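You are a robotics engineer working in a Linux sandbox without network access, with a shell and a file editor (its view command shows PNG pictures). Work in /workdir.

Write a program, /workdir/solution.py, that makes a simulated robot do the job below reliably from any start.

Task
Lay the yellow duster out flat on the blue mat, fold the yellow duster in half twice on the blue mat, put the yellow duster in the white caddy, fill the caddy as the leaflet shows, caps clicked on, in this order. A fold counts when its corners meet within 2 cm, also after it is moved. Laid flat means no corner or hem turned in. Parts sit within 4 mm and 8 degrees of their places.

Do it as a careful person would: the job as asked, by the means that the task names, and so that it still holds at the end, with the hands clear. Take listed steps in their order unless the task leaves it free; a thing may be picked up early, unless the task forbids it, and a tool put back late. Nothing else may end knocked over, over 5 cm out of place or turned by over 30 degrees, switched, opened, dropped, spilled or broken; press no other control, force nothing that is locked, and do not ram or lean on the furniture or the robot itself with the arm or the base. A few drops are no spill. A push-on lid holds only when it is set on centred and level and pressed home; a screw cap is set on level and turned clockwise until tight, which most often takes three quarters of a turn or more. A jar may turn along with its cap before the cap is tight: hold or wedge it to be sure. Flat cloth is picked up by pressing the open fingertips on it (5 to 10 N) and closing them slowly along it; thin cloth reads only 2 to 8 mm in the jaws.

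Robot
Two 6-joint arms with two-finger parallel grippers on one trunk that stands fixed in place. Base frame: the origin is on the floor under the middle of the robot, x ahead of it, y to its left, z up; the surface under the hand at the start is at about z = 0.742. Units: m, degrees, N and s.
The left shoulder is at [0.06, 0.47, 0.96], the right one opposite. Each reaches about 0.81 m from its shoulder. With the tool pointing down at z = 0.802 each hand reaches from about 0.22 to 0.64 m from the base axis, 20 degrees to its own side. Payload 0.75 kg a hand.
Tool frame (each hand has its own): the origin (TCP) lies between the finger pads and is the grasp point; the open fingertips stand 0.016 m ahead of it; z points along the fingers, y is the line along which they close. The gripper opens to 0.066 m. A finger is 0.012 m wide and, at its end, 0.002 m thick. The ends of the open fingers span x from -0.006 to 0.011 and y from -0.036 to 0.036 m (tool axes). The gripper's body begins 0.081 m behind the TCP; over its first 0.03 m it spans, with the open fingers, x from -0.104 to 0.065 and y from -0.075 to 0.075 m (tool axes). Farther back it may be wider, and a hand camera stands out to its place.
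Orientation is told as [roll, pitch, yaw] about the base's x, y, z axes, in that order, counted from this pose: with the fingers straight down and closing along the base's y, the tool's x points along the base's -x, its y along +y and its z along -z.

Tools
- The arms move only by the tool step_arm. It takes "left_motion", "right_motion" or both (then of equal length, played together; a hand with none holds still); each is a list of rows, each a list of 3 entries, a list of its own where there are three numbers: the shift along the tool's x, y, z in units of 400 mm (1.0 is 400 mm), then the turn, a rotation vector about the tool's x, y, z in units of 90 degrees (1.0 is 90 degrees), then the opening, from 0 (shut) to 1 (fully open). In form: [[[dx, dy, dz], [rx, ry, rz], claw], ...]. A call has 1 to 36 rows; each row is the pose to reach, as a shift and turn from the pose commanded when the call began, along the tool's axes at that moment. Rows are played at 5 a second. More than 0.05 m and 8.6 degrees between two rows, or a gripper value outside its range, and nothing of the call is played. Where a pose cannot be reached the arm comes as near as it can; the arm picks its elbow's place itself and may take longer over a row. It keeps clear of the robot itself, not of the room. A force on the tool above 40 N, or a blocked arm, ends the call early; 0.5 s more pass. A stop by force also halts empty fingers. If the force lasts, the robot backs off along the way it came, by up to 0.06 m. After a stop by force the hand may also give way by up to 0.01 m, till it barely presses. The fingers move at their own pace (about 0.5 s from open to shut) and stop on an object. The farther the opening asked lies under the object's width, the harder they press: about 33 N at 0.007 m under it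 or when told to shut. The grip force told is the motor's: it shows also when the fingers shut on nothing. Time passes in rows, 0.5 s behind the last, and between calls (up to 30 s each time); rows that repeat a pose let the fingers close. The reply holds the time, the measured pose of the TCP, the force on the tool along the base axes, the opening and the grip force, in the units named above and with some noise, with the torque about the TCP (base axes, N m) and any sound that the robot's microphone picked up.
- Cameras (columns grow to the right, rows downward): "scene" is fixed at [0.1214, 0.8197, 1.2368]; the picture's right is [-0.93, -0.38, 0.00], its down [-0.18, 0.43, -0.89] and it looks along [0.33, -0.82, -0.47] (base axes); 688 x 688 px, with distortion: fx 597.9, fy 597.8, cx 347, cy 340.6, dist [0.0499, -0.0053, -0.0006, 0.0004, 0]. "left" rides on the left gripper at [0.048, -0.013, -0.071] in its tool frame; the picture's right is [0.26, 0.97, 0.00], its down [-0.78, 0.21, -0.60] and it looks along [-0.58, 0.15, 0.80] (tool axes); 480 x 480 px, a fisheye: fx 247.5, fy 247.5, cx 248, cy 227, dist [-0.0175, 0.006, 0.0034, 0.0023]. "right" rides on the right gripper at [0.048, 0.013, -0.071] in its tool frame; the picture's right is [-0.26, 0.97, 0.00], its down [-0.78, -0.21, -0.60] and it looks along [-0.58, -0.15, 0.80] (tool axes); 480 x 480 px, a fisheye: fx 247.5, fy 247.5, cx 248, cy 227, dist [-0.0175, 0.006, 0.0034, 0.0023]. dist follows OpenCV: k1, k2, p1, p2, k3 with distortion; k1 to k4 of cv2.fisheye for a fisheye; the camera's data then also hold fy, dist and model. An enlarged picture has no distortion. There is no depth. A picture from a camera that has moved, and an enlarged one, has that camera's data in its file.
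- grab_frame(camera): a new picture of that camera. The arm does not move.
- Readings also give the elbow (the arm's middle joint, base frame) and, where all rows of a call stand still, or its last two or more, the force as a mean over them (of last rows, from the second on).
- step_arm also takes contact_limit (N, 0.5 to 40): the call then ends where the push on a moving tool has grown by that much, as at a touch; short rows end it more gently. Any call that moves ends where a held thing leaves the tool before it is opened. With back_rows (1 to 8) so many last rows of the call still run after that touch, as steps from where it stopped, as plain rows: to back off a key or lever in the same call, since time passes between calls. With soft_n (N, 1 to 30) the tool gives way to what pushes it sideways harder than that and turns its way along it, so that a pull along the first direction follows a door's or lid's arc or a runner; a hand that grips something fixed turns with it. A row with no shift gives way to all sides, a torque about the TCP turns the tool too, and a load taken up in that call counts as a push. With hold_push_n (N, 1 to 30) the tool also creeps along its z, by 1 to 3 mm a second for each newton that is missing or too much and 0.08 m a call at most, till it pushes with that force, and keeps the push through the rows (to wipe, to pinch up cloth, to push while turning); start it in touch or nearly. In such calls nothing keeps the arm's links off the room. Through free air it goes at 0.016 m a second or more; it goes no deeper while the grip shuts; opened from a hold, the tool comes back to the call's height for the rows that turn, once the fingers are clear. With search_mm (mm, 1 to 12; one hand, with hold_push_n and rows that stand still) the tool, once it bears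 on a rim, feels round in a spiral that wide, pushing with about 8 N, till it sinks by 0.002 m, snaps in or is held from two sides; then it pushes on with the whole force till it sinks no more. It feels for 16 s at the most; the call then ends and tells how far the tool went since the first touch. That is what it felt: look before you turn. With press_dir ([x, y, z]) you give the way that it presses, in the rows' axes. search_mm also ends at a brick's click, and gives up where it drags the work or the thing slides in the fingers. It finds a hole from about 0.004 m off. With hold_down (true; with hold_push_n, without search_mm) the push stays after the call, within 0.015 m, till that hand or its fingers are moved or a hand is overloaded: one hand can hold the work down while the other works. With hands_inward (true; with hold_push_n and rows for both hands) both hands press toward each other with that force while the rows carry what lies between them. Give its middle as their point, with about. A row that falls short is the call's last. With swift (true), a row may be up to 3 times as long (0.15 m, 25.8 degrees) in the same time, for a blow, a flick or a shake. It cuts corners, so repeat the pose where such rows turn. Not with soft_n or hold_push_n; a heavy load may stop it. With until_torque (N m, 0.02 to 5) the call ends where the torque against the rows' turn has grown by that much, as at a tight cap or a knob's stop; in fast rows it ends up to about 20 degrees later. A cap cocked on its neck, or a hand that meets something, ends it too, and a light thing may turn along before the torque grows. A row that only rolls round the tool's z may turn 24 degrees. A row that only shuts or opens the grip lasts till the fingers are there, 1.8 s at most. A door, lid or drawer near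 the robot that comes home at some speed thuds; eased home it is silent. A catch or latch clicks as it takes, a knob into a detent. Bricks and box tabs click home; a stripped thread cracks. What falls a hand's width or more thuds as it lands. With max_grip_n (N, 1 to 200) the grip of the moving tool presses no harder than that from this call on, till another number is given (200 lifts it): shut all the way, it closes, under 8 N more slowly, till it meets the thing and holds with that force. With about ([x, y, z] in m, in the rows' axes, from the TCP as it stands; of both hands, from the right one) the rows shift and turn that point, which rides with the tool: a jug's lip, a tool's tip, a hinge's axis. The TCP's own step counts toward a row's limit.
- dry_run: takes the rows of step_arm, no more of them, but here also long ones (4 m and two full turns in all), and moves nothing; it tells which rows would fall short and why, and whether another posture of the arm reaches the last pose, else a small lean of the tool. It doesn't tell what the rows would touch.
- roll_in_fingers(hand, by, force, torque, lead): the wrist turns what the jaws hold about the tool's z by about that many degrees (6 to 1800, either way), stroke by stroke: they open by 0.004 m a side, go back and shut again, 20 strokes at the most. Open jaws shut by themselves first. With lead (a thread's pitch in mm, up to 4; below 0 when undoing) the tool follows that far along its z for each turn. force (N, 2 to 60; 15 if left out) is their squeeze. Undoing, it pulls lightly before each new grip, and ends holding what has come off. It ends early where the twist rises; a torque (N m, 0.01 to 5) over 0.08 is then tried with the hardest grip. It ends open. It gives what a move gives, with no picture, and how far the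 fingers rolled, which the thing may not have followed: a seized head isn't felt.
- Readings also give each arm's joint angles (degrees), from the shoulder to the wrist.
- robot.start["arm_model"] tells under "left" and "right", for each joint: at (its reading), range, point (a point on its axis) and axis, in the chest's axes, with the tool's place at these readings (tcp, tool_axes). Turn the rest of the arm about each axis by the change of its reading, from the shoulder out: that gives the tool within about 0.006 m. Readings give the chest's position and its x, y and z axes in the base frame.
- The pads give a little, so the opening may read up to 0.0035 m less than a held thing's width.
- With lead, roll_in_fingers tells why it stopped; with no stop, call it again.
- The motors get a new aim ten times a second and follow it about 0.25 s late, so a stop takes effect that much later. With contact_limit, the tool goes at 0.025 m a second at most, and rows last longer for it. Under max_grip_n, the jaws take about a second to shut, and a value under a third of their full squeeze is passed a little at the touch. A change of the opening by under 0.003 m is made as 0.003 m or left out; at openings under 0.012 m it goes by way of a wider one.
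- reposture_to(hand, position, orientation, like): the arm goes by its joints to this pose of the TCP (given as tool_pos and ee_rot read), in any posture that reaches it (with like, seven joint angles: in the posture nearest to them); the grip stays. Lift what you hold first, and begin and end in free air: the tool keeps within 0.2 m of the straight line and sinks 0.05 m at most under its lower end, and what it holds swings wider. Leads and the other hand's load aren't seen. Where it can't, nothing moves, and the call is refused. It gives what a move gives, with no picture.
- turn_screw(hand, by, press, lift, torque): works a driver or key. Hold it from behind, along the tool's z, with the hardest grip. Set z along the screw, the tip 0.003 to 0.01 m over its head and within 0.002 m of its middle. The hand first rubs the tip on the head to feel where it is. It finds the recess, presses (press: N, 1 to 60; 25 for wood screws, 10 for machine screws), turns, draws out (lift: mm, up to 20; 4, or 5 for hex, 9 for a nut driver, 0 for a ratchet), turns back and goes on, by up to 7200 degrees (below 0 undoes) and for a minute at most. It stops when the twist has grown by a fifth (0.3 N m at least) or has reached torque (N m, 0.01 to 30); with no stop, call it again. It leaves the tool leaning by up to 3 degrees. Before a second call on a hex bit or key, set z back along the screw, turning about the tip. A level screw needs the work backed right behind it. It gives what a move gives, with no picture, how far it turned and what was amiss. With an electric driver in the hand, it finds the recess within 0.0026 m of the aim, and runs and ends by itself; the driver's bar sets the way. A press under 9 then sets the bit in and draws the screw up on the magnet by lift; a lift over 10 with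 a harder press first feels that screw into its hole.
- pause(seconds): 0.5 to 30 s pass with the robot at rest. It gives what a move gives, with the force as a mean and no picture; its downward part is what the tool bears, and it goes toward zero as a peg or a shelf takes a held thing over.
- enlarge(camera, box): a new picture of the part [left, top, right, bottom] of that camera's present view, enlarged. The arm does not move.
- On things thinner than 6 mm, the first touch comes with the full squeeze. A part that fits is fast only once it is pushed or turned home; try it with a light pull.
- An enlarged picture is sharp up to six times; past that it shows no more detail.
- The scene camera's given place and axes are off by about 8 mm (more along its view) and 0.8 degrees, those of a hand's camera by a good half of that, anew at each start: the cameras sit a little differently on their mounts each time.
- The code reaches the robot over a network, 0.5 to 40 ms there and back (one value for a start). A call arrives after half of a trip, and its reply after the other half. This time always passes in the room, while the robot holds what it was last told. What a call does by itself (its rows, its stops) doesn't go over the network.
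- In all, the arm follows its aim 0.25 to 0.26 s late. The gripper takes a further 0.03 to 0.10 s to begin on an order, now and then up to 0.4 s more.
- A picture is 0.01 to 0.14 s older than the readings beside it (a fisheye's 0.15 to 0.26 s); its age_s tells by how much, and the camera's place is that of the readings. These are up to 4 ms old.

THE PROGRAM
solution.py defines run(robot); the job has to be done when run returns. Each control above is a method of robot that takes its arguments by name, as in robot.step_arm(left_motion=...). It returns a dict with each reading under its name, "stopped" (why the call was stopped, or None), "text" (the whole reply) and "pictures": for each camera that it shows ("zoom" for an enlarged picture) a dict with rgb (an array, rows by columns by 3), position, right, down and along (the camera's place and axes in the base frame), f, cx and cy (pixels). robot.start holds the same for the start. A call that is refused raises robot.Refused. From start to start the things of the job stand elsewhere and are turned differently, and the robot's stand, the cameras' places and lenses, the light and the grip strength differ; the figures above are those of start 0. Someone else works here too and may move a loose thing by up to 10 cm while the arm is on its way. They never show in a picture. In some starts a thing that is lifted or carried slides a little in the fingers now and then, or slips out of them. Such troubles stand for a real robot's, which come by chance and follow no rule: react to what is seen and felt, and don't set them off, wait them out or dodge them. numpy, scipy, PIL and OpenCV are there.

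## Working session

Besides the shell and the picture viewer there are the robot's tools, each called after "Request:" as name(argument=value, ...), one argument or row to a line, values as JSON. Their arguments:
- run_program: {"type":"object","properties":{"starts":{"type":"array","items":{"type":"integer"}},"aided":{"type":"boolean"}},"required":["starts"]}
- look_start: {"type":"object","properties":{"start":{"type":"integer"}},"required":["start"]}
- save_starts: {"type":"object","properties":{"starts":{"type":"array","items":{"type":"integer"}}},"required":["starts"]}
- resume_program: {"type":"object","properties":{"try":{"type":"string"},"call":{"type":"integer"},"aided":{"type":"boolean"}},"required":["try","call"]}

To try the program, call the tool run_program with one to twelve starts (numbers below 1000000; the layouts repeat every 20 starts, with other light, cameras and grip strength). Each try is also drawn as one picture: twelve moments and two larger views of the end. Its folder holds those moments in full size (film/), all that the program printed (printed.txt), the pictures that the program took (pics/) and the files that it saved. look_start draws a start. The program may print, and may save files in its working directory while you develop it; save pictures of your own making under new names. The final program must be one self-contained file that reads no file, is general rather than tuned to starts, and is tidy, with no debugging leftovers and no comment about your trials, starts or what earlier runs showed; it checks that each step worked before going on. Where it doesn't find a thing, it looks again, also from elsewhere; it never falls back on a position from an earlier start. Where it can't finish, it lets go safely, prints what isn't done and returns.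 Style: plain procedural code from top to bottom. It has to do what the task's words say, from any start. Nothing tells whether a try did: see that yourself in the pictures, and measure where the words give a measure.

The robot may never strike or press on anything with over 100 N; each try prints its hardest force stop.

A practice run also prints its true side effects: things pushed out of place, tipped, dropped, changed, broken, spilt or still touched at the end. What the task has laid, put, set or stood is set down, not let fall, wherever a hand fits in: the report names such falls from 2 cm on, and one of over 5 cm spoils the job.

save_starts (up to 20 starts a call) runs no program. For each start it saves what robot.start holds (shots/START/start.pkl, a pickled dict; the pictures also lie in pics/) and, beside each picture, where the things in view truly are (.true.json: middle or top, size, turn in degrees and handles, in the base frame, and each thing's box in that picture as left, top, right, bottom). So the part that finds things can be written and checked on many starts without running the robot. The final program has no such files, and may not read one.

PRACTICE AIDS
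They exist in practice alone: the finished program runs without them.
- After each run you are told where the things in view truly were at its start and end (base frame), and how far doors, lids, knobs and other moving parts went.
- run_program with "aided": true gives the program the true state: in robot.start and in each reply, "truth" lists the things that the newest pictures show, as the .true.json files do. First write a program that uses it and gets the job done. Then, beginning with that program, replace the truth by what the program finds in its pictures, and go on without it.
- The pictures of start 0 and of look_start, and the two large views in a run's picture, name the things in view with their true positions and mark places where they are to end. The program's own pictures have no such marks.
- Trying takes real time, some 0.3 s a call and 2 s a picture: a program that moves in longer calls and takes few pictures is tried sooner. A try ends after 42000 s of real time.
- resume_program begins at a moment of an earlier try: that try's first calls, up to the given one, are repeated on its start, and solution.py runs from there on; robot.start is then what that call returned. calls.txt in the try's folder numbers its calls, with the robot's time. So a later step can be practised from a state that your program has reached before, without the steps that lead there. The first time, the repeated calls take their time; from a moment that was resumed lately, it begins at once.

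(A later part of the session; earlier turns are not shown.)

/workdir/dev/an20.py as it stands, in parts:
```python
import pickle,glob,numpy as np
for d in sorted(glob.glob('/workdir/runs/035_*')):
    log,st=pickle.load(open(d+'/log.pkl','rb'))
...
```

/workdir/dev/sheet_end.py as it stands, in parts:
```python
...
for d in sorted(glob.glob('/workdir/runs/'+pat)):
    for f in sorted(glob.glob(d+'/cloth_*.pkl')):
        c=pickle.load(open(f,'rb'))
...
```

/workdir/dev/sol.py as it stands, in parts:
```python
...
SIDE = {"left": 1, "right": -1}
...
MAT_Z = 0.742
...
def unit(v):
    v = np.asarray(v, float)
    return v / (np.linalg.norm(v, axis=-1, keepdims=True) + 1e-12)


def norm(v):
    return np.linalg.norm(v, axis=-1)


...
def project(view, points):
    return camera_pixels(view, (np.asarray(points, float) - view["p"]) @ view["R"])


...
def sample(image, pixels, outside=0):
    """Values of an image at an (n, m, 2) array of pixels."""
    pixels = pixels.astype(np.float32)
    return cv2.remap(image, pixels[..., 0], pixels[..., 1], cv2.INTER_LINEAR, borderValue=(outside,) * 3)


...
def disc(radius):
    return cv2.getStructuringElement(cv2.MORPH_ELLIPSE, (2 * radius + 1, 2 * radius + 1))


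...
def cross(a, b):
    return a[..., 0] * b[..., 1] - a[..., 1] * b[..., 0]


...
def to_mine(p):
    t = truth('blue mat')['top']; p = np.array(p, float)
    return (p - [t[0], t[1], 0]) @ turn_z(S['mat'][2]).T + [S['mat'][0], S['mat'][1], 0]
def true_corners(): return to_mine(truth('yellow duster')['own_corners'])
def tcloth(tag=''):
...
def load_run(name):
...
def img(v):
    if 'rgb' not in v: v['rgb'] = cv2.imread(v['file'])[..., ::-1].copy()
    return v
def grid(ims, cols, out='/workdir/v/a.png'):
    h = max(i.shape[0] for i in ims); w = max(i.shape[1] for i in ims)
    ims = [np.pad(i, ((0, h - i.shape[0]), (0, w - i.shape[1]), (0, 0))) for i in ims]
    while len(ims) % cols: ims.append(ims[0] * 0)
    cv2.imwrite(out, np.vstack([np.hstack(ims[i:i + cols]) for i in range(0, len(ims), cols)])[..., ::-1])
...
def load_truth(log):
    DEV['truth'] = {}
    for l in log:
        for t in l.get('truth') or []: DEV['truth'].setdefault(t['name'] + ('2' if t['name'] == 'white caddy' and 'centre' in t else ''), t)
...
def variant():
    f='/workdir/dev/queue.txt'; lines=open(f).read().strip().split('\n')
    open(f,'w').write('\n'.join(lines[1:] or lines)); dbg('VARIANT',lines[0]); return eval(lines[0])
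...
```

View /workdir/v/a.png

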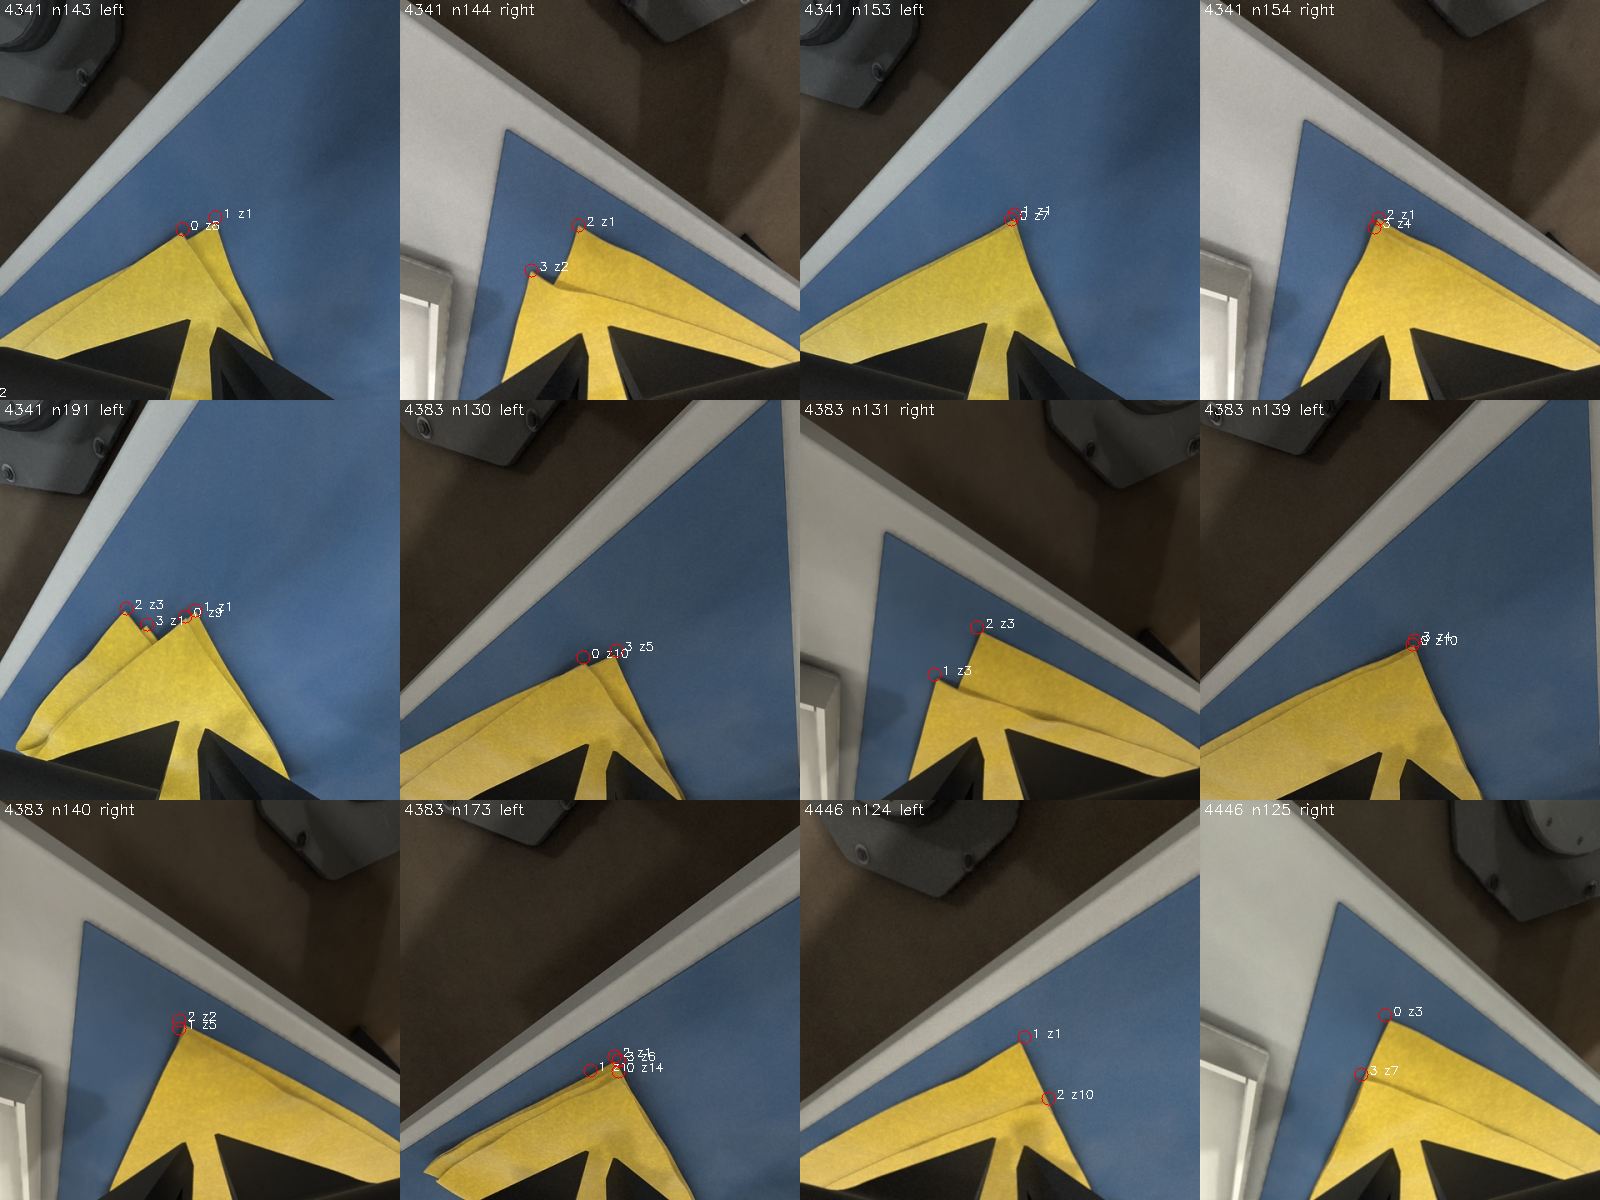

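```bash
cd /workdir; cat > dev/ply0.py <<'E'
import sys,glob,os
sys.path.insert(0,'/workdir/dev')
from sol import *
ims=[]
for d in sorted(glob.glob('/workdir/runs/040_*')):
    log,views=load_run(os.path.basename(d)); load_truth(log)
    for v in views:
        if v.get('tag') in ('end','loose'):
            img(v); C=to_mine([t for t in v['truth'] if t['name']=='yellow duster'][0]['own_corners'])
            tip=v['tool'][0]; c=C[np.argsort(norm(C[:,:2]-tip[:2]))[:2]].mean(0)
            n=270; g=np.linspace(0.085,-0.035,n); s=SIDE[v['camera']]
            P=np.stack([*np.meshgrid(c[0]+g,c[1]-s*g,indexing='ij'),np.full((n,n),MAT_Z+0.004)],-1)
            im=sample(v['rgb'],project(v,P)); L=np.log(im[...,:2].astype(np.float32).mean(2)+5)
            L=cv2.GaussianBlur(L,(0,0),1.2); e=cv2.morphologyEx(L,cv2.MORPH_BLACKHAT,disc(6))
            ims+= [im, np.repeat(np.clip(e*1500,0,255).astype(np.uint8)[...,None],3,2)]
grid(ims[:30],6); grid(ims[30:],6,'/workdir/v/b.png')
E
python3 dev/ply0.py
```

```text
(no output)
```

View /workdir/v/a.png

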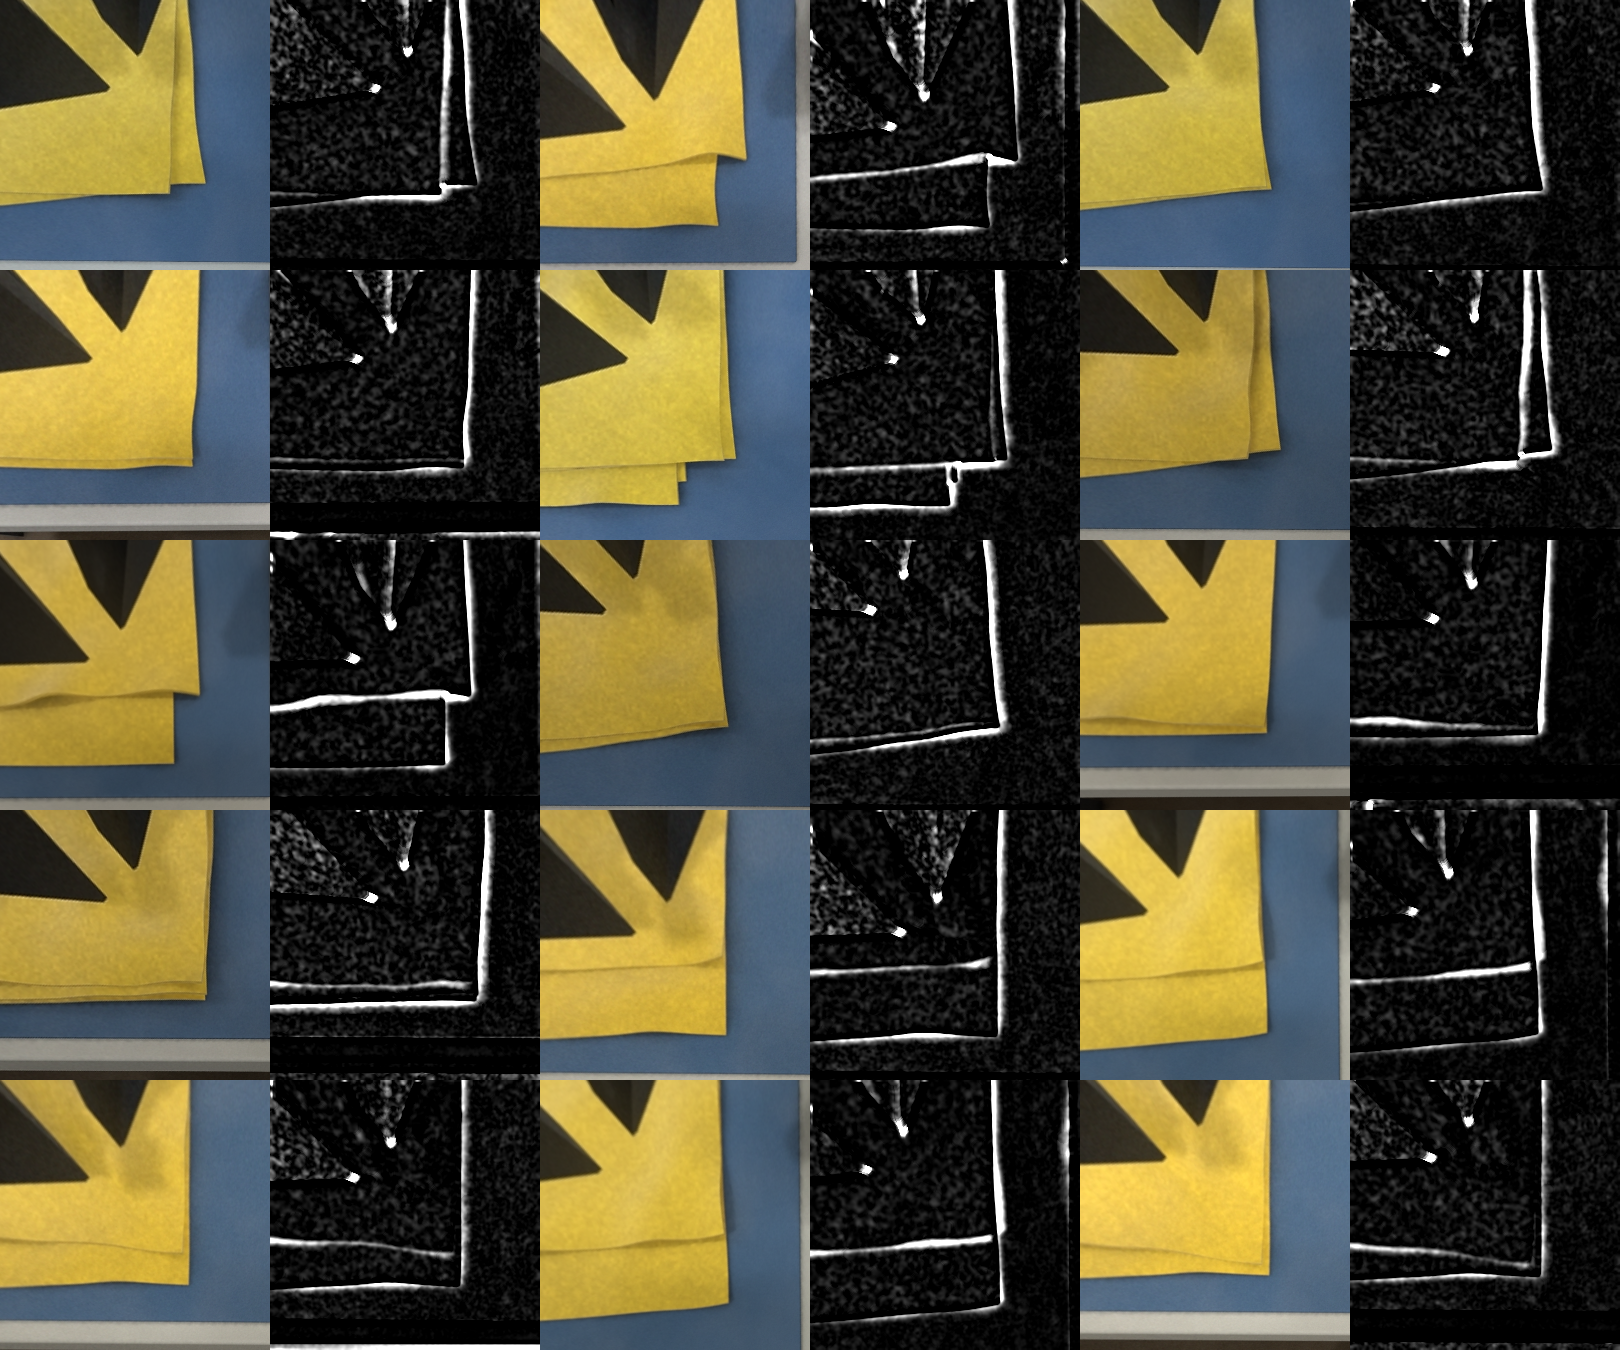

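View /workdir/v/b.png

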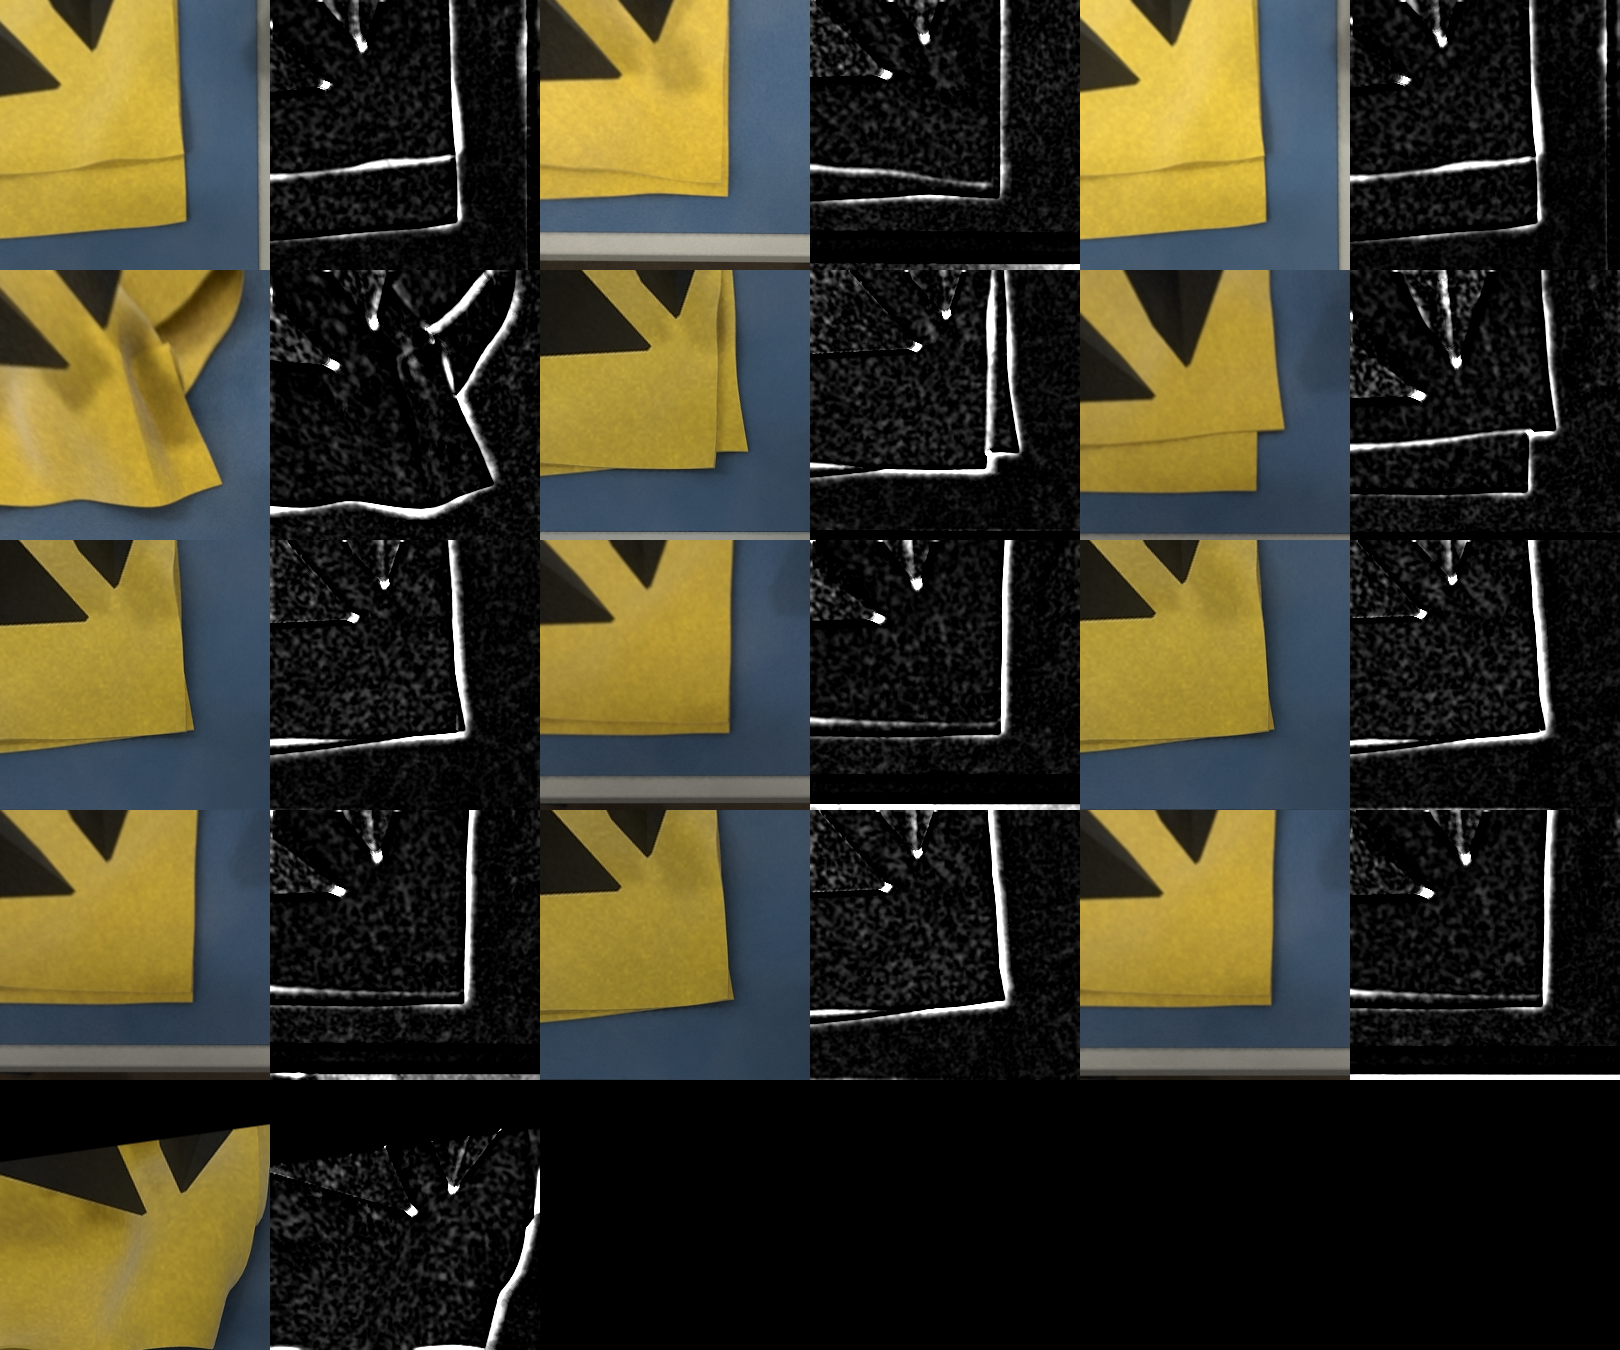

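```bash
cd /workdir; cat > dev/turned.py <<'E'
import sys,glob,os
sys.path.insert(0,'/workdir/dev')
from sol import *
rows=[];ims=[]
for d in sorted(glob.glob('/workdir/runs/035_*')+glob.glob('/workdir/runs/040_*')):
    log,views=load_run(os.path.basename(d)); byn={v['n']:v for v in views}
    for f in sorted(glob.glob(d+'/cloth_*.pkl')):
        c=pickle.load(open(f,'rb'))
        if c['share']>0.93 and 'true' in c:
            o=c['outline']
            for q in c['corners']:
                t=c['true'][norm(c['true'][:,:2]-q).argmin()]
                i=norm(o-q).argmin(); ahead=np.roll(o,-i,0); behind=np.roll(ahead[::-1],1,0)
                (p,a),(r,b)=[(s[15:25].mean(0),unit(s[35:45].mean(0)-s[15:25].mean(0))) for s in (ahead,behind)]
                X=p+a*cross(r-p,b)/cross(a,b); inw=unit(a+b)
                cut=((o[norm(o-X)<0.06]-X)@inw).min()
                turned=(t[:2]-X)@inw
                rows.append((turned*1000,cut*1000,(t[2]-MAT_Z)*1000,norm(t[:2]-q)*1000,d[-4:],f[-8:-4]))
                if turned>0.009 or norm(t[:2]-q)>0.008:
                    v=img(byn[c['views'][0 if q[1]>c['centre'][1] else 1]]); n=160; g=np.linspace(0.045,-0.045,n)
                    P=np.stack([*np.meshgrid(q[0]+g,q[1]+g,indexing='ij'),np.full((n,n),MAT_Z+0.002)],-1)
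                    im=np.ascontiguousarray(sample(v['rgb'],project(v,P)))
                    px=lambda p:(int((q[1]+0.045-p[1])/0.09*n),int((q[0]+0.045-p[0])/0.09*n))
                    cv2.circle(im,px(t),3,(255,0,0),1); cv2.drawMarker(im,px(X),(0,255,0),0,6)
                    for pp in o[::2]: cv2.circle(im,px(pp),0,(0,0,0),-1)
                    cv2.putText(im,'t%.0f c%.0f z%.0f'%rows[-1][:3],(2,12),0,0.4,(255,255,255),1); ims.append(im)
rows.sort(); print(len(rows),len(ims))
A=np.array([r[:4] for r in rows])
for lo,hi in ((-30,-3),(-3,0),(0,3),(3,6),(6,9),(9,14),(14,60)):
    m=(A[:,0]>=lo)&(A[:,0]<hi); print(lo,hi,m.sum(),np.percentile(A[m,1],[0,25,50,75,100]).round(1) if m.any() else '')
grid(ims,10)
E
python3 dev/turned.py
```

```text
Traceback (most recent call last):
  File "/workdir/dev/turned.py", line 20, in <module>
    v=img(byn[c['views'][0 if q[1]>c['centre'][1] else 1]]); n=160; g=np.linspace(0.045,-0.045,n)
  File "/workdir/dev/sol.py", line 2350, in img
    if 'rgb' not in v: v['rgb'] = cv2.imread(v['file'])[..., ::-1].copy()
                                             ~^^^^^^^^
KeyError: 'file'
```

View /workdir/v/a.png

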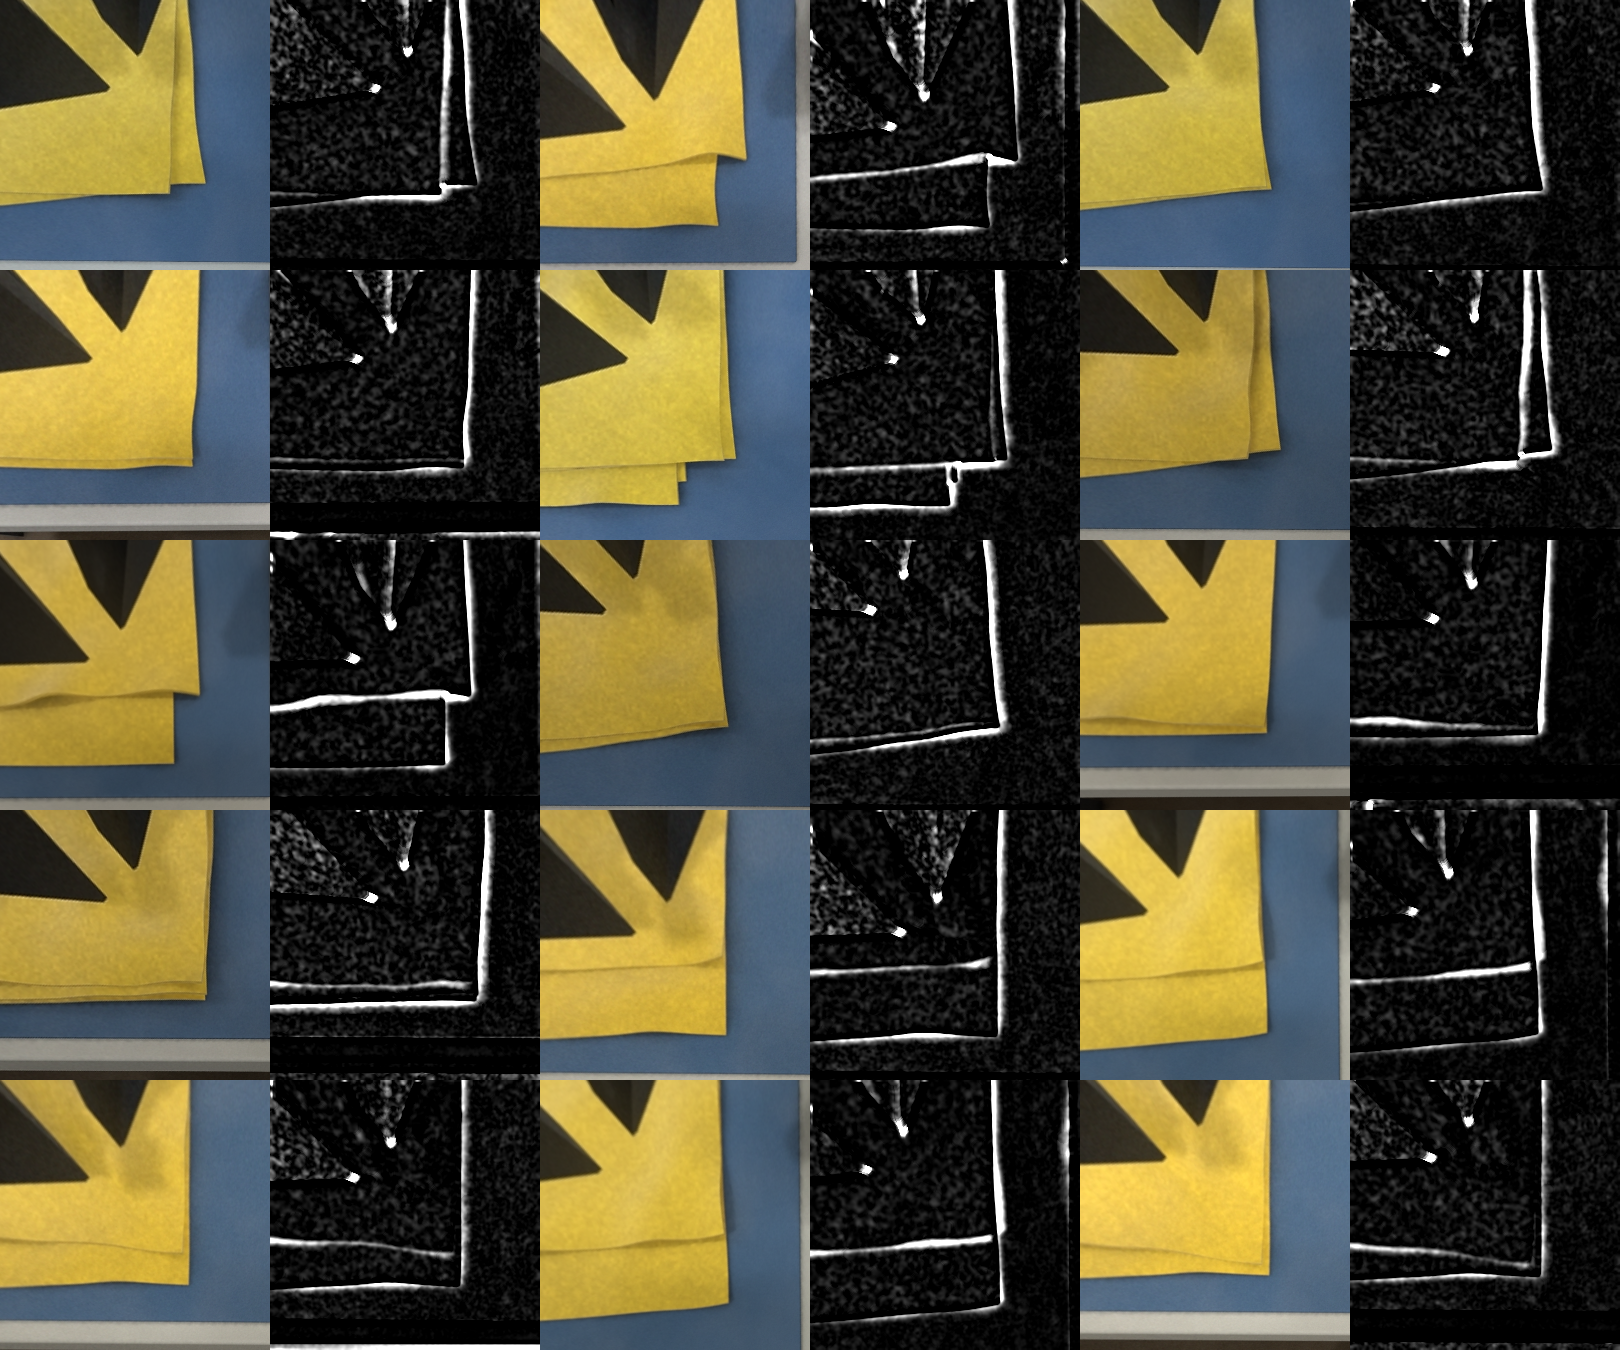

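```bash
cd /workdir; for d in runs/035_start4087 runs/035_start4238 runs/040_start4341; do ls $d/pics/*.png | wc -l; ls $d/pics | tail -2; done; sed -i "s/if turned>0.009 or norm(t\[:2\]-q)>0.008:/if (turned>0.009 or norm(t[:2]-q)>0.008) and 'file' in byn[c['views'][1]]:/" dev/turned.py; python3 dev/turned.py
```

```text
0
0
62
243_zoom.json
243_zoom.png
168 22
-30 -3 36 [-7.8 -3.3 -1.7  0.1  3. ]
-3 0 43 [0.5 2.2 3.  4.4 6.4]
0 3 43 [0.9 4.  5.2 6.4 9. ]
3 6 22 [1.4 3.9 5.3 6.2 9.4]
6 9 6 [ 1.8  3.4  5.8  9.  12.6]
9 14 9 [-2.1  6.   8.8  9.1 10. ]
14 60 9 [-4.   2.2  4.9 12.7 17.5]ls: cannot access 'runs/035_start4087/pics/*.png': No such file or directory
ls: cannot access 'runs/035_start4087/pics': No such file or directory
ls: cannot access 'runs/035_start4238/pics/*.png': No such file or directory
ls: cannot access 'runs/035_start4238/pics': No such file or directory
```

View /workdir/v/a.png

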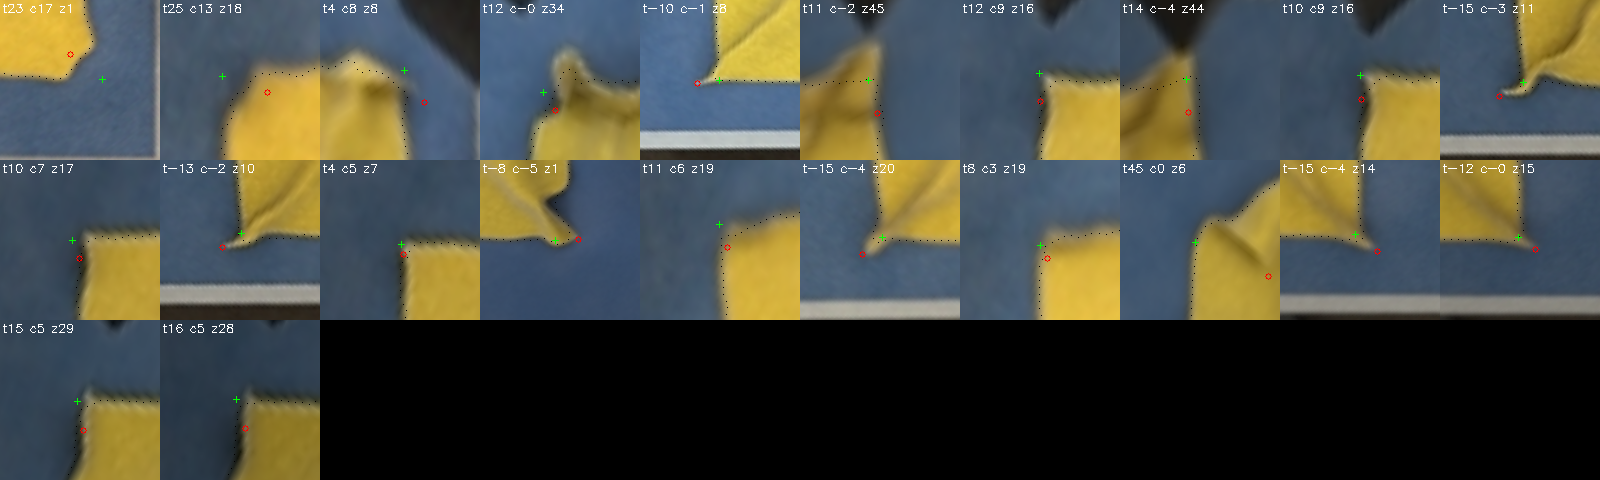

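```bash
cd /workdir; for s in 4446 4341 4383 4557; do echo == $s; sed -n '/CHECKPOINT flat/,$p' runs/040_start$s/dbg.txt | grep -vE "CHECKPOINT| T (hang|down|pinched|pushed|lifted|wall|in|align[0-9]) |TB" | cut -c1-230 | sed 's/\.0\b//g'; done | head -130
```

```text
== 4446
[100 167s] T FLAT 0.97 [309, 298, 311, 315, 444, 427] [[641, -206, 1], [621, 102, 19], [323, 104, 12], [326, -207, 5]]
[104 177s] nip ('l', 18, -89, 0, 23.7, [-3, 2, -7]) ('r', 18, 91, 0.0023, 18.8, [-3, -2, -6])
[105 177s] STOP stopped in row 3 (left hand): the held thing left the tool; the commanded pose is now the measured one
[110 186s] nip ('l', 18, -89, 0.0021, 18.2, [-3, 4, -12])
[112 191s] P hang w 0.0021 f 17.6 F [4, -5.2, -0.6] miss [0.4, -0, 1.3]
[114 194s] P down w 0.0021 f 18.1 F [-6.3, 4.6, 1.9] miss [1.4, -1.4, 4.7]
[122 202s] T FOLD1 0.55 [317, 30, 316, 29, 318, 318] [[323, -222, 3], [314, 95, 1], [343, 96, 10], [352, -220, 7]]
[125 206s] pulls [-29, -0] [-29, -1] z [np.float64(10), np.float64(7)] [np.float64(1), np.float64(3)]
[131 213s] slid ('l', [-1, 1, 3], [-29, -0], [-3, -0], [-30, -0, 1]) ('r', [2, -2, 4], [-29, -1], [-4, -4], [-28, -0, 8])
[135 216s] pulls [-11, 2] [-29, -1] z [np.float64(7), np.float64(6)] [np.float64(1), np.float64(3)]
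[141 222s] slid ('l', [1, 2, 3], [-11, 2], [-1, -0], [-11, 1, 1]) ('r', [-0, -3, 3], [-29, -1], [-5, -3], [-30, -2, 8])
[145 225s] pulls [-3, 3] [-28, -0] z [np.float64(6), np.float64(5)] [np.float64(1), np.float64(3)]
[151 232s] slid ('l', [-1, 1, 3], [-3, 3], [-1, 1], [-2, 2, 1]) ('r', [-1, -4, 3], [-28, -0], [-6, -4], [-28, 0, 9])
[155 234s] pulls [-4, 2] [-28, -0] z [np.float64(6), np.float64(5)] [np.float64(1), np.float64(3)]
[158 237s] T ALIGNED 0.51 [317, 7, 317, 28, 315, 319] [[323, -222, 3], [313, 95, 1], [317, 93, 6], [351, -221, 5]]
[158 237s] mid err [-14.3   1.1]
[164 247s] slid ('l', [1, 0, 3], [16, 1], [10, 4], [21, 3, 0])
[166 249s] P pushed w 0.0441 f 0.1 F [2.8, -9.2, -3.1] miss [0.6, -1.8, -0.6]
[172 257s] nip ('l', 36, 3, 0, 8.2, [2, 6, -9]) ('r', 18, 3, 0.0099, 16.6, [-7, -0, -11])
[173 258s] P lifted w 0 f 8.6 F [1.5, -9.7, -2.3] miss [4.1, 1, 0.6]
[175 262s] P hang w 0 f 8.6 F [2, -6.1, -1.6] miss [1.5, -0.5, 2]
[176 262s] LOST ['right']
[178 264s] short right [0.472 0.12 ] 0.5 0.07
[186 279s] T FOLD2 0.24 [54, 34, 56, 47, 29, 86] [[522, -79, 1], [482, -42, 1], [497, -70, 13], [509, -124, 6]]
[191 289s] P pressed w 0.0468 f 0 F [-9.8, -4.6, 7.5] miss [-5, 0.3, -10.3]
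[191 289s] T pressed 0.24 [53, 34, 53, 48, 28, 86] [[522, -79, 1], [481, -44, 5], [497, -74, 12], [510, -125, 8]]
[193 290s] P pin [ 3.2 -3.1  2.8] w 0.0199 f 0.1 F [-12.4, -5.1, 2.1] miss [0, 0, 0]
[193 290s] T pin [ 3.2 -3.1  2.8] 0.24 [51, 33, 49, 48, 25, 82] [[522, -79, 1], [481, -48, 6], [498, -77, 8], [510, -125, 7]]
[195 292s] P shut w 0.0023 f 18.5 F [-14, -4.3, 2.2] miss [0.3, -0.1, -0.9]
[195 292s] T shut 0.24 [50, 34, 47, 49, 21, 78] [[521, -79, 1], [477, -55, 8], [501, -80, 8], [510, -126, 6]]
[197 294s] P lifted w 0.0023 f 18.5 F [11.2, 3.5, -2.9] miss [-0.4, 2.8, 5.3]
[199 300s] P wall w 0.0021 f 18.8 F [3.5, 2.6, 0.5] miss [0.2, -0.5, 3]
[201 304s] P in w 0.0021 f 18 F [-5, -1.5, 3.9] miss [3.1, 2, 5.9]
[210 313s] T TRAY 0.24 [49, 47, 48, 68, 21, 76] [[443, -290, 4], [399, -273, 16], [431, -306, 4], [408, -348, 7]]
[210 313s] wall 1990
== 4341
[127 203s] T FLAT 0.97 [306, 314, 313, 314, 439, 443] [[373, 231, 8], [679, 231, 11], [680, -83, 1], [367, -83, 1]]
[131 212s] nip ('l', 18, -91, 0.0023, 17.4, [-5, 1, -6]) ('r', 18, 89, 0.0023, 17.5, [-3, -3, -8])
[133 217s] P hang w 0.0023 f 17.2 F [3.9, -2.4, -1.7] miss [0.2, 0.6, -0.5]
[135 220s] P down w 0.0023 f 17.8 F [-7.8, 2.4, 1.4] miss [0.4, -0.9, 1.9]
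[141 225s] T FOLD1 0.53 [17, 318, 32, 317, 303, 330] [[375, 236, 8], [381, 250, 1], [365, -67, 1], [394, -80, 2]]
[144 228s] pulls [6, 14] [-29, 13] z [np.float64(8), np.float64(2)] [np.float64(1), np.float64(1)]
[150 235s] slid ('l', [-1, 1, 2], [6, 14], [1, 2], [6, 14, 1]) ('r', [0, 1, 2], [-29, 13], [-1, 2], [-29, 12, 0])
[154 237s] pulls [1, 1] [-3, 1] z [np.float64(7), np.float64(4)] [np.float64(1), np.float64(1)]
[157 240s] T ALIGNED 0.51 [6, 318, 4, 317, 317, 318] [[380, 249, 7], [381, 250, 1], [364, -67, 1], [367, -68, 4]]
[157 240s] mid err [-8.5  1.5]
[164 249s] slid ('r', [1, 0, 1], [12, -1], [5, -3], [14, -4, -0])
[166 251s] P pushed w 0.0439 f 0.1 F [3.4, 9.8, -3.3] miss [3.7, -1.2, 1.1]
[172 259s] nip ('l', 18, -3, 0.0074, 19, [-3, 4, -9]) ('r', 42, 12, 0.0018, 16.7, [-8, -1, -9])
[172 259s] P first w 0.0018 f 16.7 F [-3.6, -9.3, 11] miss [-7.7, -0.6, -8.9]
[172 259s] T first 0.46 [11, 302, 11, 297, 298, 301] [[388, 243, 9], [382, 248, 1], [361, -53, 1], [371, -53, 5]]
[176 263s] P over w 0.0297 f 0 F [-3.5, -7.5, 1.9] miss [1.3, -0.4, 1]
[176 263s] T over 0.45 [11, 300, 11, 294, 296, 298] [[388, 243, 9], [382, 248, 1], [361, -51, 1], [371, -50, 5]]
[178 266s] regrasp 0.0031
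[179 268s] P lifted w 0.0031 f 16.9 F [2.8, 10.1, -4.3] miss [1.4, 0.1, 1.4]
[181 271s] P hang w 0.002 f 16.8 F [7.9, -5.9, -0.5] miss [-0.1, 1.2, 1.2]
[183 274s] P down w 0.002 f 17.6 F [-5.6, 7.3, 2.8] miss [0.8, 0.6, -0.3]
[189 278s] T FOLD2 0.27 [9, 32, 11, 22, 28, 24] [[385, 145, 9], [388, 148, 1], [367, 124, 3], [378, 126, 1]]
[194 288s] P pressed w 0.0376 f 2.5 F [-6, -7, 16.4] miss [0, -1.7, -8.8]
[194 288s] T pressed 0.28 [10, 33, 12, 22, 30, 24] [[386, 145, 10], [388, 148, 1], [367, 123, 3], [378, 126, 1]]
[196 289s] P pin [ 0.  -4.7  0.8] w 0.0106 f 14.2 F [-12.4, -17.9, 16.9] miss [-3.6, 1.9, -10.7]
[196 289s] T pin [ 0.  -4.7  0.8] 0.27 [19, 32, 11, 17, 22, 24] [[382, 136, 14], [388, 148, 1], [367, 124, 3], [378, 126, 1]]
[198 290s] P shut w 0.0103 f 15.4 F [-9.3, -14.3, 15.5] miss [-3.7, 2, -10.6]
[198 290s] T shut 0.27 [19, 32, 11, 17, 22, 24] [[382, 136, 14], [388, 148, 1], [367, 124, 3], [378, 126, 1]]
[200 292s] P lifted w 0.0032 f 17.3 F [1.6, 3, 0.8] miss [1.9, 2.2, 0.8]
[202 298s] P wall w 0.0032 f 17.1 F [4.3, 4.4, -1.3] miss [1.5, 1.7, 1]
[204 301s] P in w 0.0036 f 18 F [1.6, 0.8, 3.5] miss [-0.1, 0.7, -0.9]
[211 307s] T TRAY 0.27 [29, 35, 17, 23, 14, 36] [[445, -153, 16], [471, -155, 4], [436, -156, 6], [441, -173, 5]]
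[211 307s] wall 2075
== 4383
[114 186s] T FLAT 0.95 [309, 315, 309, 305, 438, 438] [[360, 107, 10], [356, -202, 2], [671, -201, 1], [665, 108, 7]]
[118 196s] nip ('l', 18, -91, 0.0023, 16.7, [-2, 3, -9]) ('r', 18, 89, 0.0025, 18.8, [-4, -2, -7])
[120 201s] P hang w 0.0023 f 16.9 F [5.5, -4.6, -0.4] miss [0.1, -0.6, 0.5]
[122 204s] P down w 0.0023 f 16.7 F [-7.2, 5.2, 2.5] miss [-0.1, -0.4, 2.3]
[128 209s] T FOLD1 0.53 [316, 32, 319, 16, 305, 329] [[367, 93, 10], [383, -223, 3], [353, -212, 3], [374, 106, 5]]
[131 213s] pulls [7, 13] [-30, 11] z [np.float64(10), np.float64(3)] [np.float64(5), np.float64(3)]
[136 219s] slid ('l', [-1, 1, 3], [7, 13], [1, 3], [8, 13, 0]) ('r', [-1, -0, 3], [-30, 11], [-2, 1], [-31, 11, 1])
[140 221s] pulls [1, 0] [-2, -1] z [np.float64(10), np.float64(5)] [np.float64(4), np.float64(2)]
[143 224s] T ALIGNED 0.5 [318, 4, 319, 6, 319, 318] [[373, 106, 10], [355, -211, 5], [353, -212, 2], [374, 106, 4]]
[143 224s] mid err [-8.9  2.1]
[150 235s] slid ('l', [1, -3, 4], [16, -1], [5, 1], [15, -2, -1])
[152 237s] P pushed w 0.0445 f 0 F [4.3, -10.7, -2.9] miss [2.5, 0.6, 0.3]
[160 247s] nip ('l', 30, -4, 0.0027, 27.8, [-2, 8, -12]) ('r', 12, -4, 0.0095, 16.3, [-6, -2, -11])
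[161 249s] P lifted w 0.0032 f 17.7 F [2.3, -6.8, -3.6] miss [2.7, 0.3, 0.7]
[163 252s] P hang w 0.0032 f 17.6 F [3.9, -7.7, -0.8] miss [-0, -0.1, -0.1]
[165 255s] P down w 0.0032 f 18.3 F [-2.8, 11.2, 2] miss [1.1, -1.8, 2.8]
[171 260s] T FOLD2 0.26 [21, 14, 5, 8, 13, 17] [[357, 45, 14], [356, 29, 1], [356, 43, 1], [356, 45, 6]]
[176 270s] STOP stopped in row 1 (right hand): the held thing left the tool; the commanded pose is now the measured one
[176 272s] nip ('r', 18, 90, 0, 0.7, [0, 0, 0])
[182 280s] nip ('r', 18, 90, 0.0097, 15.2, [-6, -1, -10])
[183 281s] P lifted w 0.0017 f 28.1 F [5.5, 3.5, -3.7] miss [1.2, 0.6, 2.8]
[185 285s] P wall w 0.0019 f 17.8 F [-6.9, -1, -0.1] miss [2, 0.4, 5.1]
[187 289s] P in w 0.0019 f 17 F [-5.2, -0.3, 3] miss [1.3, 0, 2.8]
[196 298s] T TRAY 0.24 [28, 20, 7, 44, 45, 22] [[449, -328, 20], [454, -306, 4], [460, -287, 4], [463, -287, 10]]
[196 298s] wall 1858
== 4557
[186 325s] T FLAT 0.97 [312, 315, 304, 308, 441, 434] [[620, -218, 5], [308, -214, 1], [315, 101, 6], [618, 89, 28]]
[190 334s] nip ('l', 18, -92, 0.0023, 18.6, [-2, 3, -7]) ('r', 18, 88, 0.0023, 18.1, [-4, -1, -6])
[192 339s] P hang w 0.0023 f 17.2 F [5.1, -6.4, -0.2] miss [-0.2, -2.5, -0.1]
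[194 342s] P down w 0.0023 f 17.6 F [-7.2, 4.8, 1.8] miss [2, -1.2, 2.6]
[200 348s] T FOLD1 0.52 [31, 318, 17, 318, 304, 330] [[309, -210, 2], [337, -223, 2], [318, 94, 7], [327, 107, 1]]
[203 352s] pulls [9, 13] [-28, 13] z [np.float64(7), np.float64(2)] [np.float64(1), np.float64(2)]
[209 358s] slid ('l', [-0, 1, 2], [9, 13], [2, 1], [9, 13, 1]) ('r', [-0, -2, 3], [-28, 13], [-1, -1], [-28, 13, 1])
[213 361s] pulls [3, 2] [-4, 0] z [np.float64(6), np.float64(4)] [np.float64(1), np.float64(2)]
[218 365s] slid ('l', [-0, -1, 2], [3, 2], [3, 2], [0, 0, 0]) ('r', [1, -1, 3], [-4, 0], [-0, -1], [-5, 1, 0])
[222 367s] pulls [3, 2] [-4, 0] z [np.float64(7), np.float64(4)] [np.float64(1), np.float64(2)]
[228 372s] slid ('l', [-2, -1, 2], [3, 2], [3, 2], [1, -0, -0]) ('r', [0, -2, 3], [-4, 0], [-1, -1], [-4, 1, 1])
[232 374s] pulls [3, 2] [-4, 0] z [np.float64(7), np.float64(4)] [np.float64(1), np.float64(2)]
[235 377s] T ALIGNED 0.51 [4, 316, 7, 319, 316, 318] [[309, -210, 2], [313, -210, 4], [325, 106, 7], [328, 108, 1]]
[235 377s] mid err [-7.   1.4]
[242 387s] slid ('l', [1, -0, 3], [12, -1], [6, 3], [12, 0, -0])
[244 388s] P pushed w 0.0444 f 0.1 F [2.2, -9, -2.9] miss [4, 1, 0.4]
[249 396s] nip ('l', 2, -3, 0.0023, 18.3, [-1, 3, -8])
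[251 399s] P tilted w 0.0021 f 18.4 F [2, -3.6, 0.6] miss [-0, 1, 0.4]
[251 399s] T tilted 0.46 [13, 287, 6, 277, 280, 284] [[298, -190, 2], [309, -197, 3], [313, 90, 6], [312, 87, 1]]
[255 403s] STOP stopped in row 1 (right hand): the held thing left the tool; the commanded pose is now the measured one
[255 406s] nip ('r', 18, -3, 0, 0, [0, 0, 0])
[256 407s] P lifted w 0.0021 f 17.7 F [2.7, -4, -3.4] miss [0.9, 0.1, 1.5]
[258 411s] P hang w 0.0021 f 18.2 F [2.4, -7.3, -0.8] miss [0.2, 1.8, -2]
[259 411s] LOST ['left']
[262 418s] short left [ 0.331 -0.195] 0.44 0.025
[271 432s] T FOLD2 0.23 [57, 46, 22, 40, 21, 57] [[551, 5, 9], [497, 23, 1], [543, 23, 1], [550, 44, 1]]
[276 444s] nip ('r', 18, 78, 0.0016, 17.6, [-7, 1, -8])
[277 445s] P lifted w 0.0016 f 17.2 F [10.3, 6.2, -3.1] miss [-3.1, 3.6, 0.8]
[279 448s] P wall w 0.0016 f 17.3 F [6.1, 2.5, -2.9] miss [1.5, -0.6, -0.3]
[281 451s] P in w 0.0016 f 17.6 F [0.2, -0.5, 1.9] miss [1.1, -2.2, 2.2]
[288 459s] T TRAY 0.3 [49, 154, 8, 126, 121, 158] [[434, -266, 29], [449, -306, 6], [469, -153, 5], [475, -150, 1]]
[288 459s] wall 2888
```

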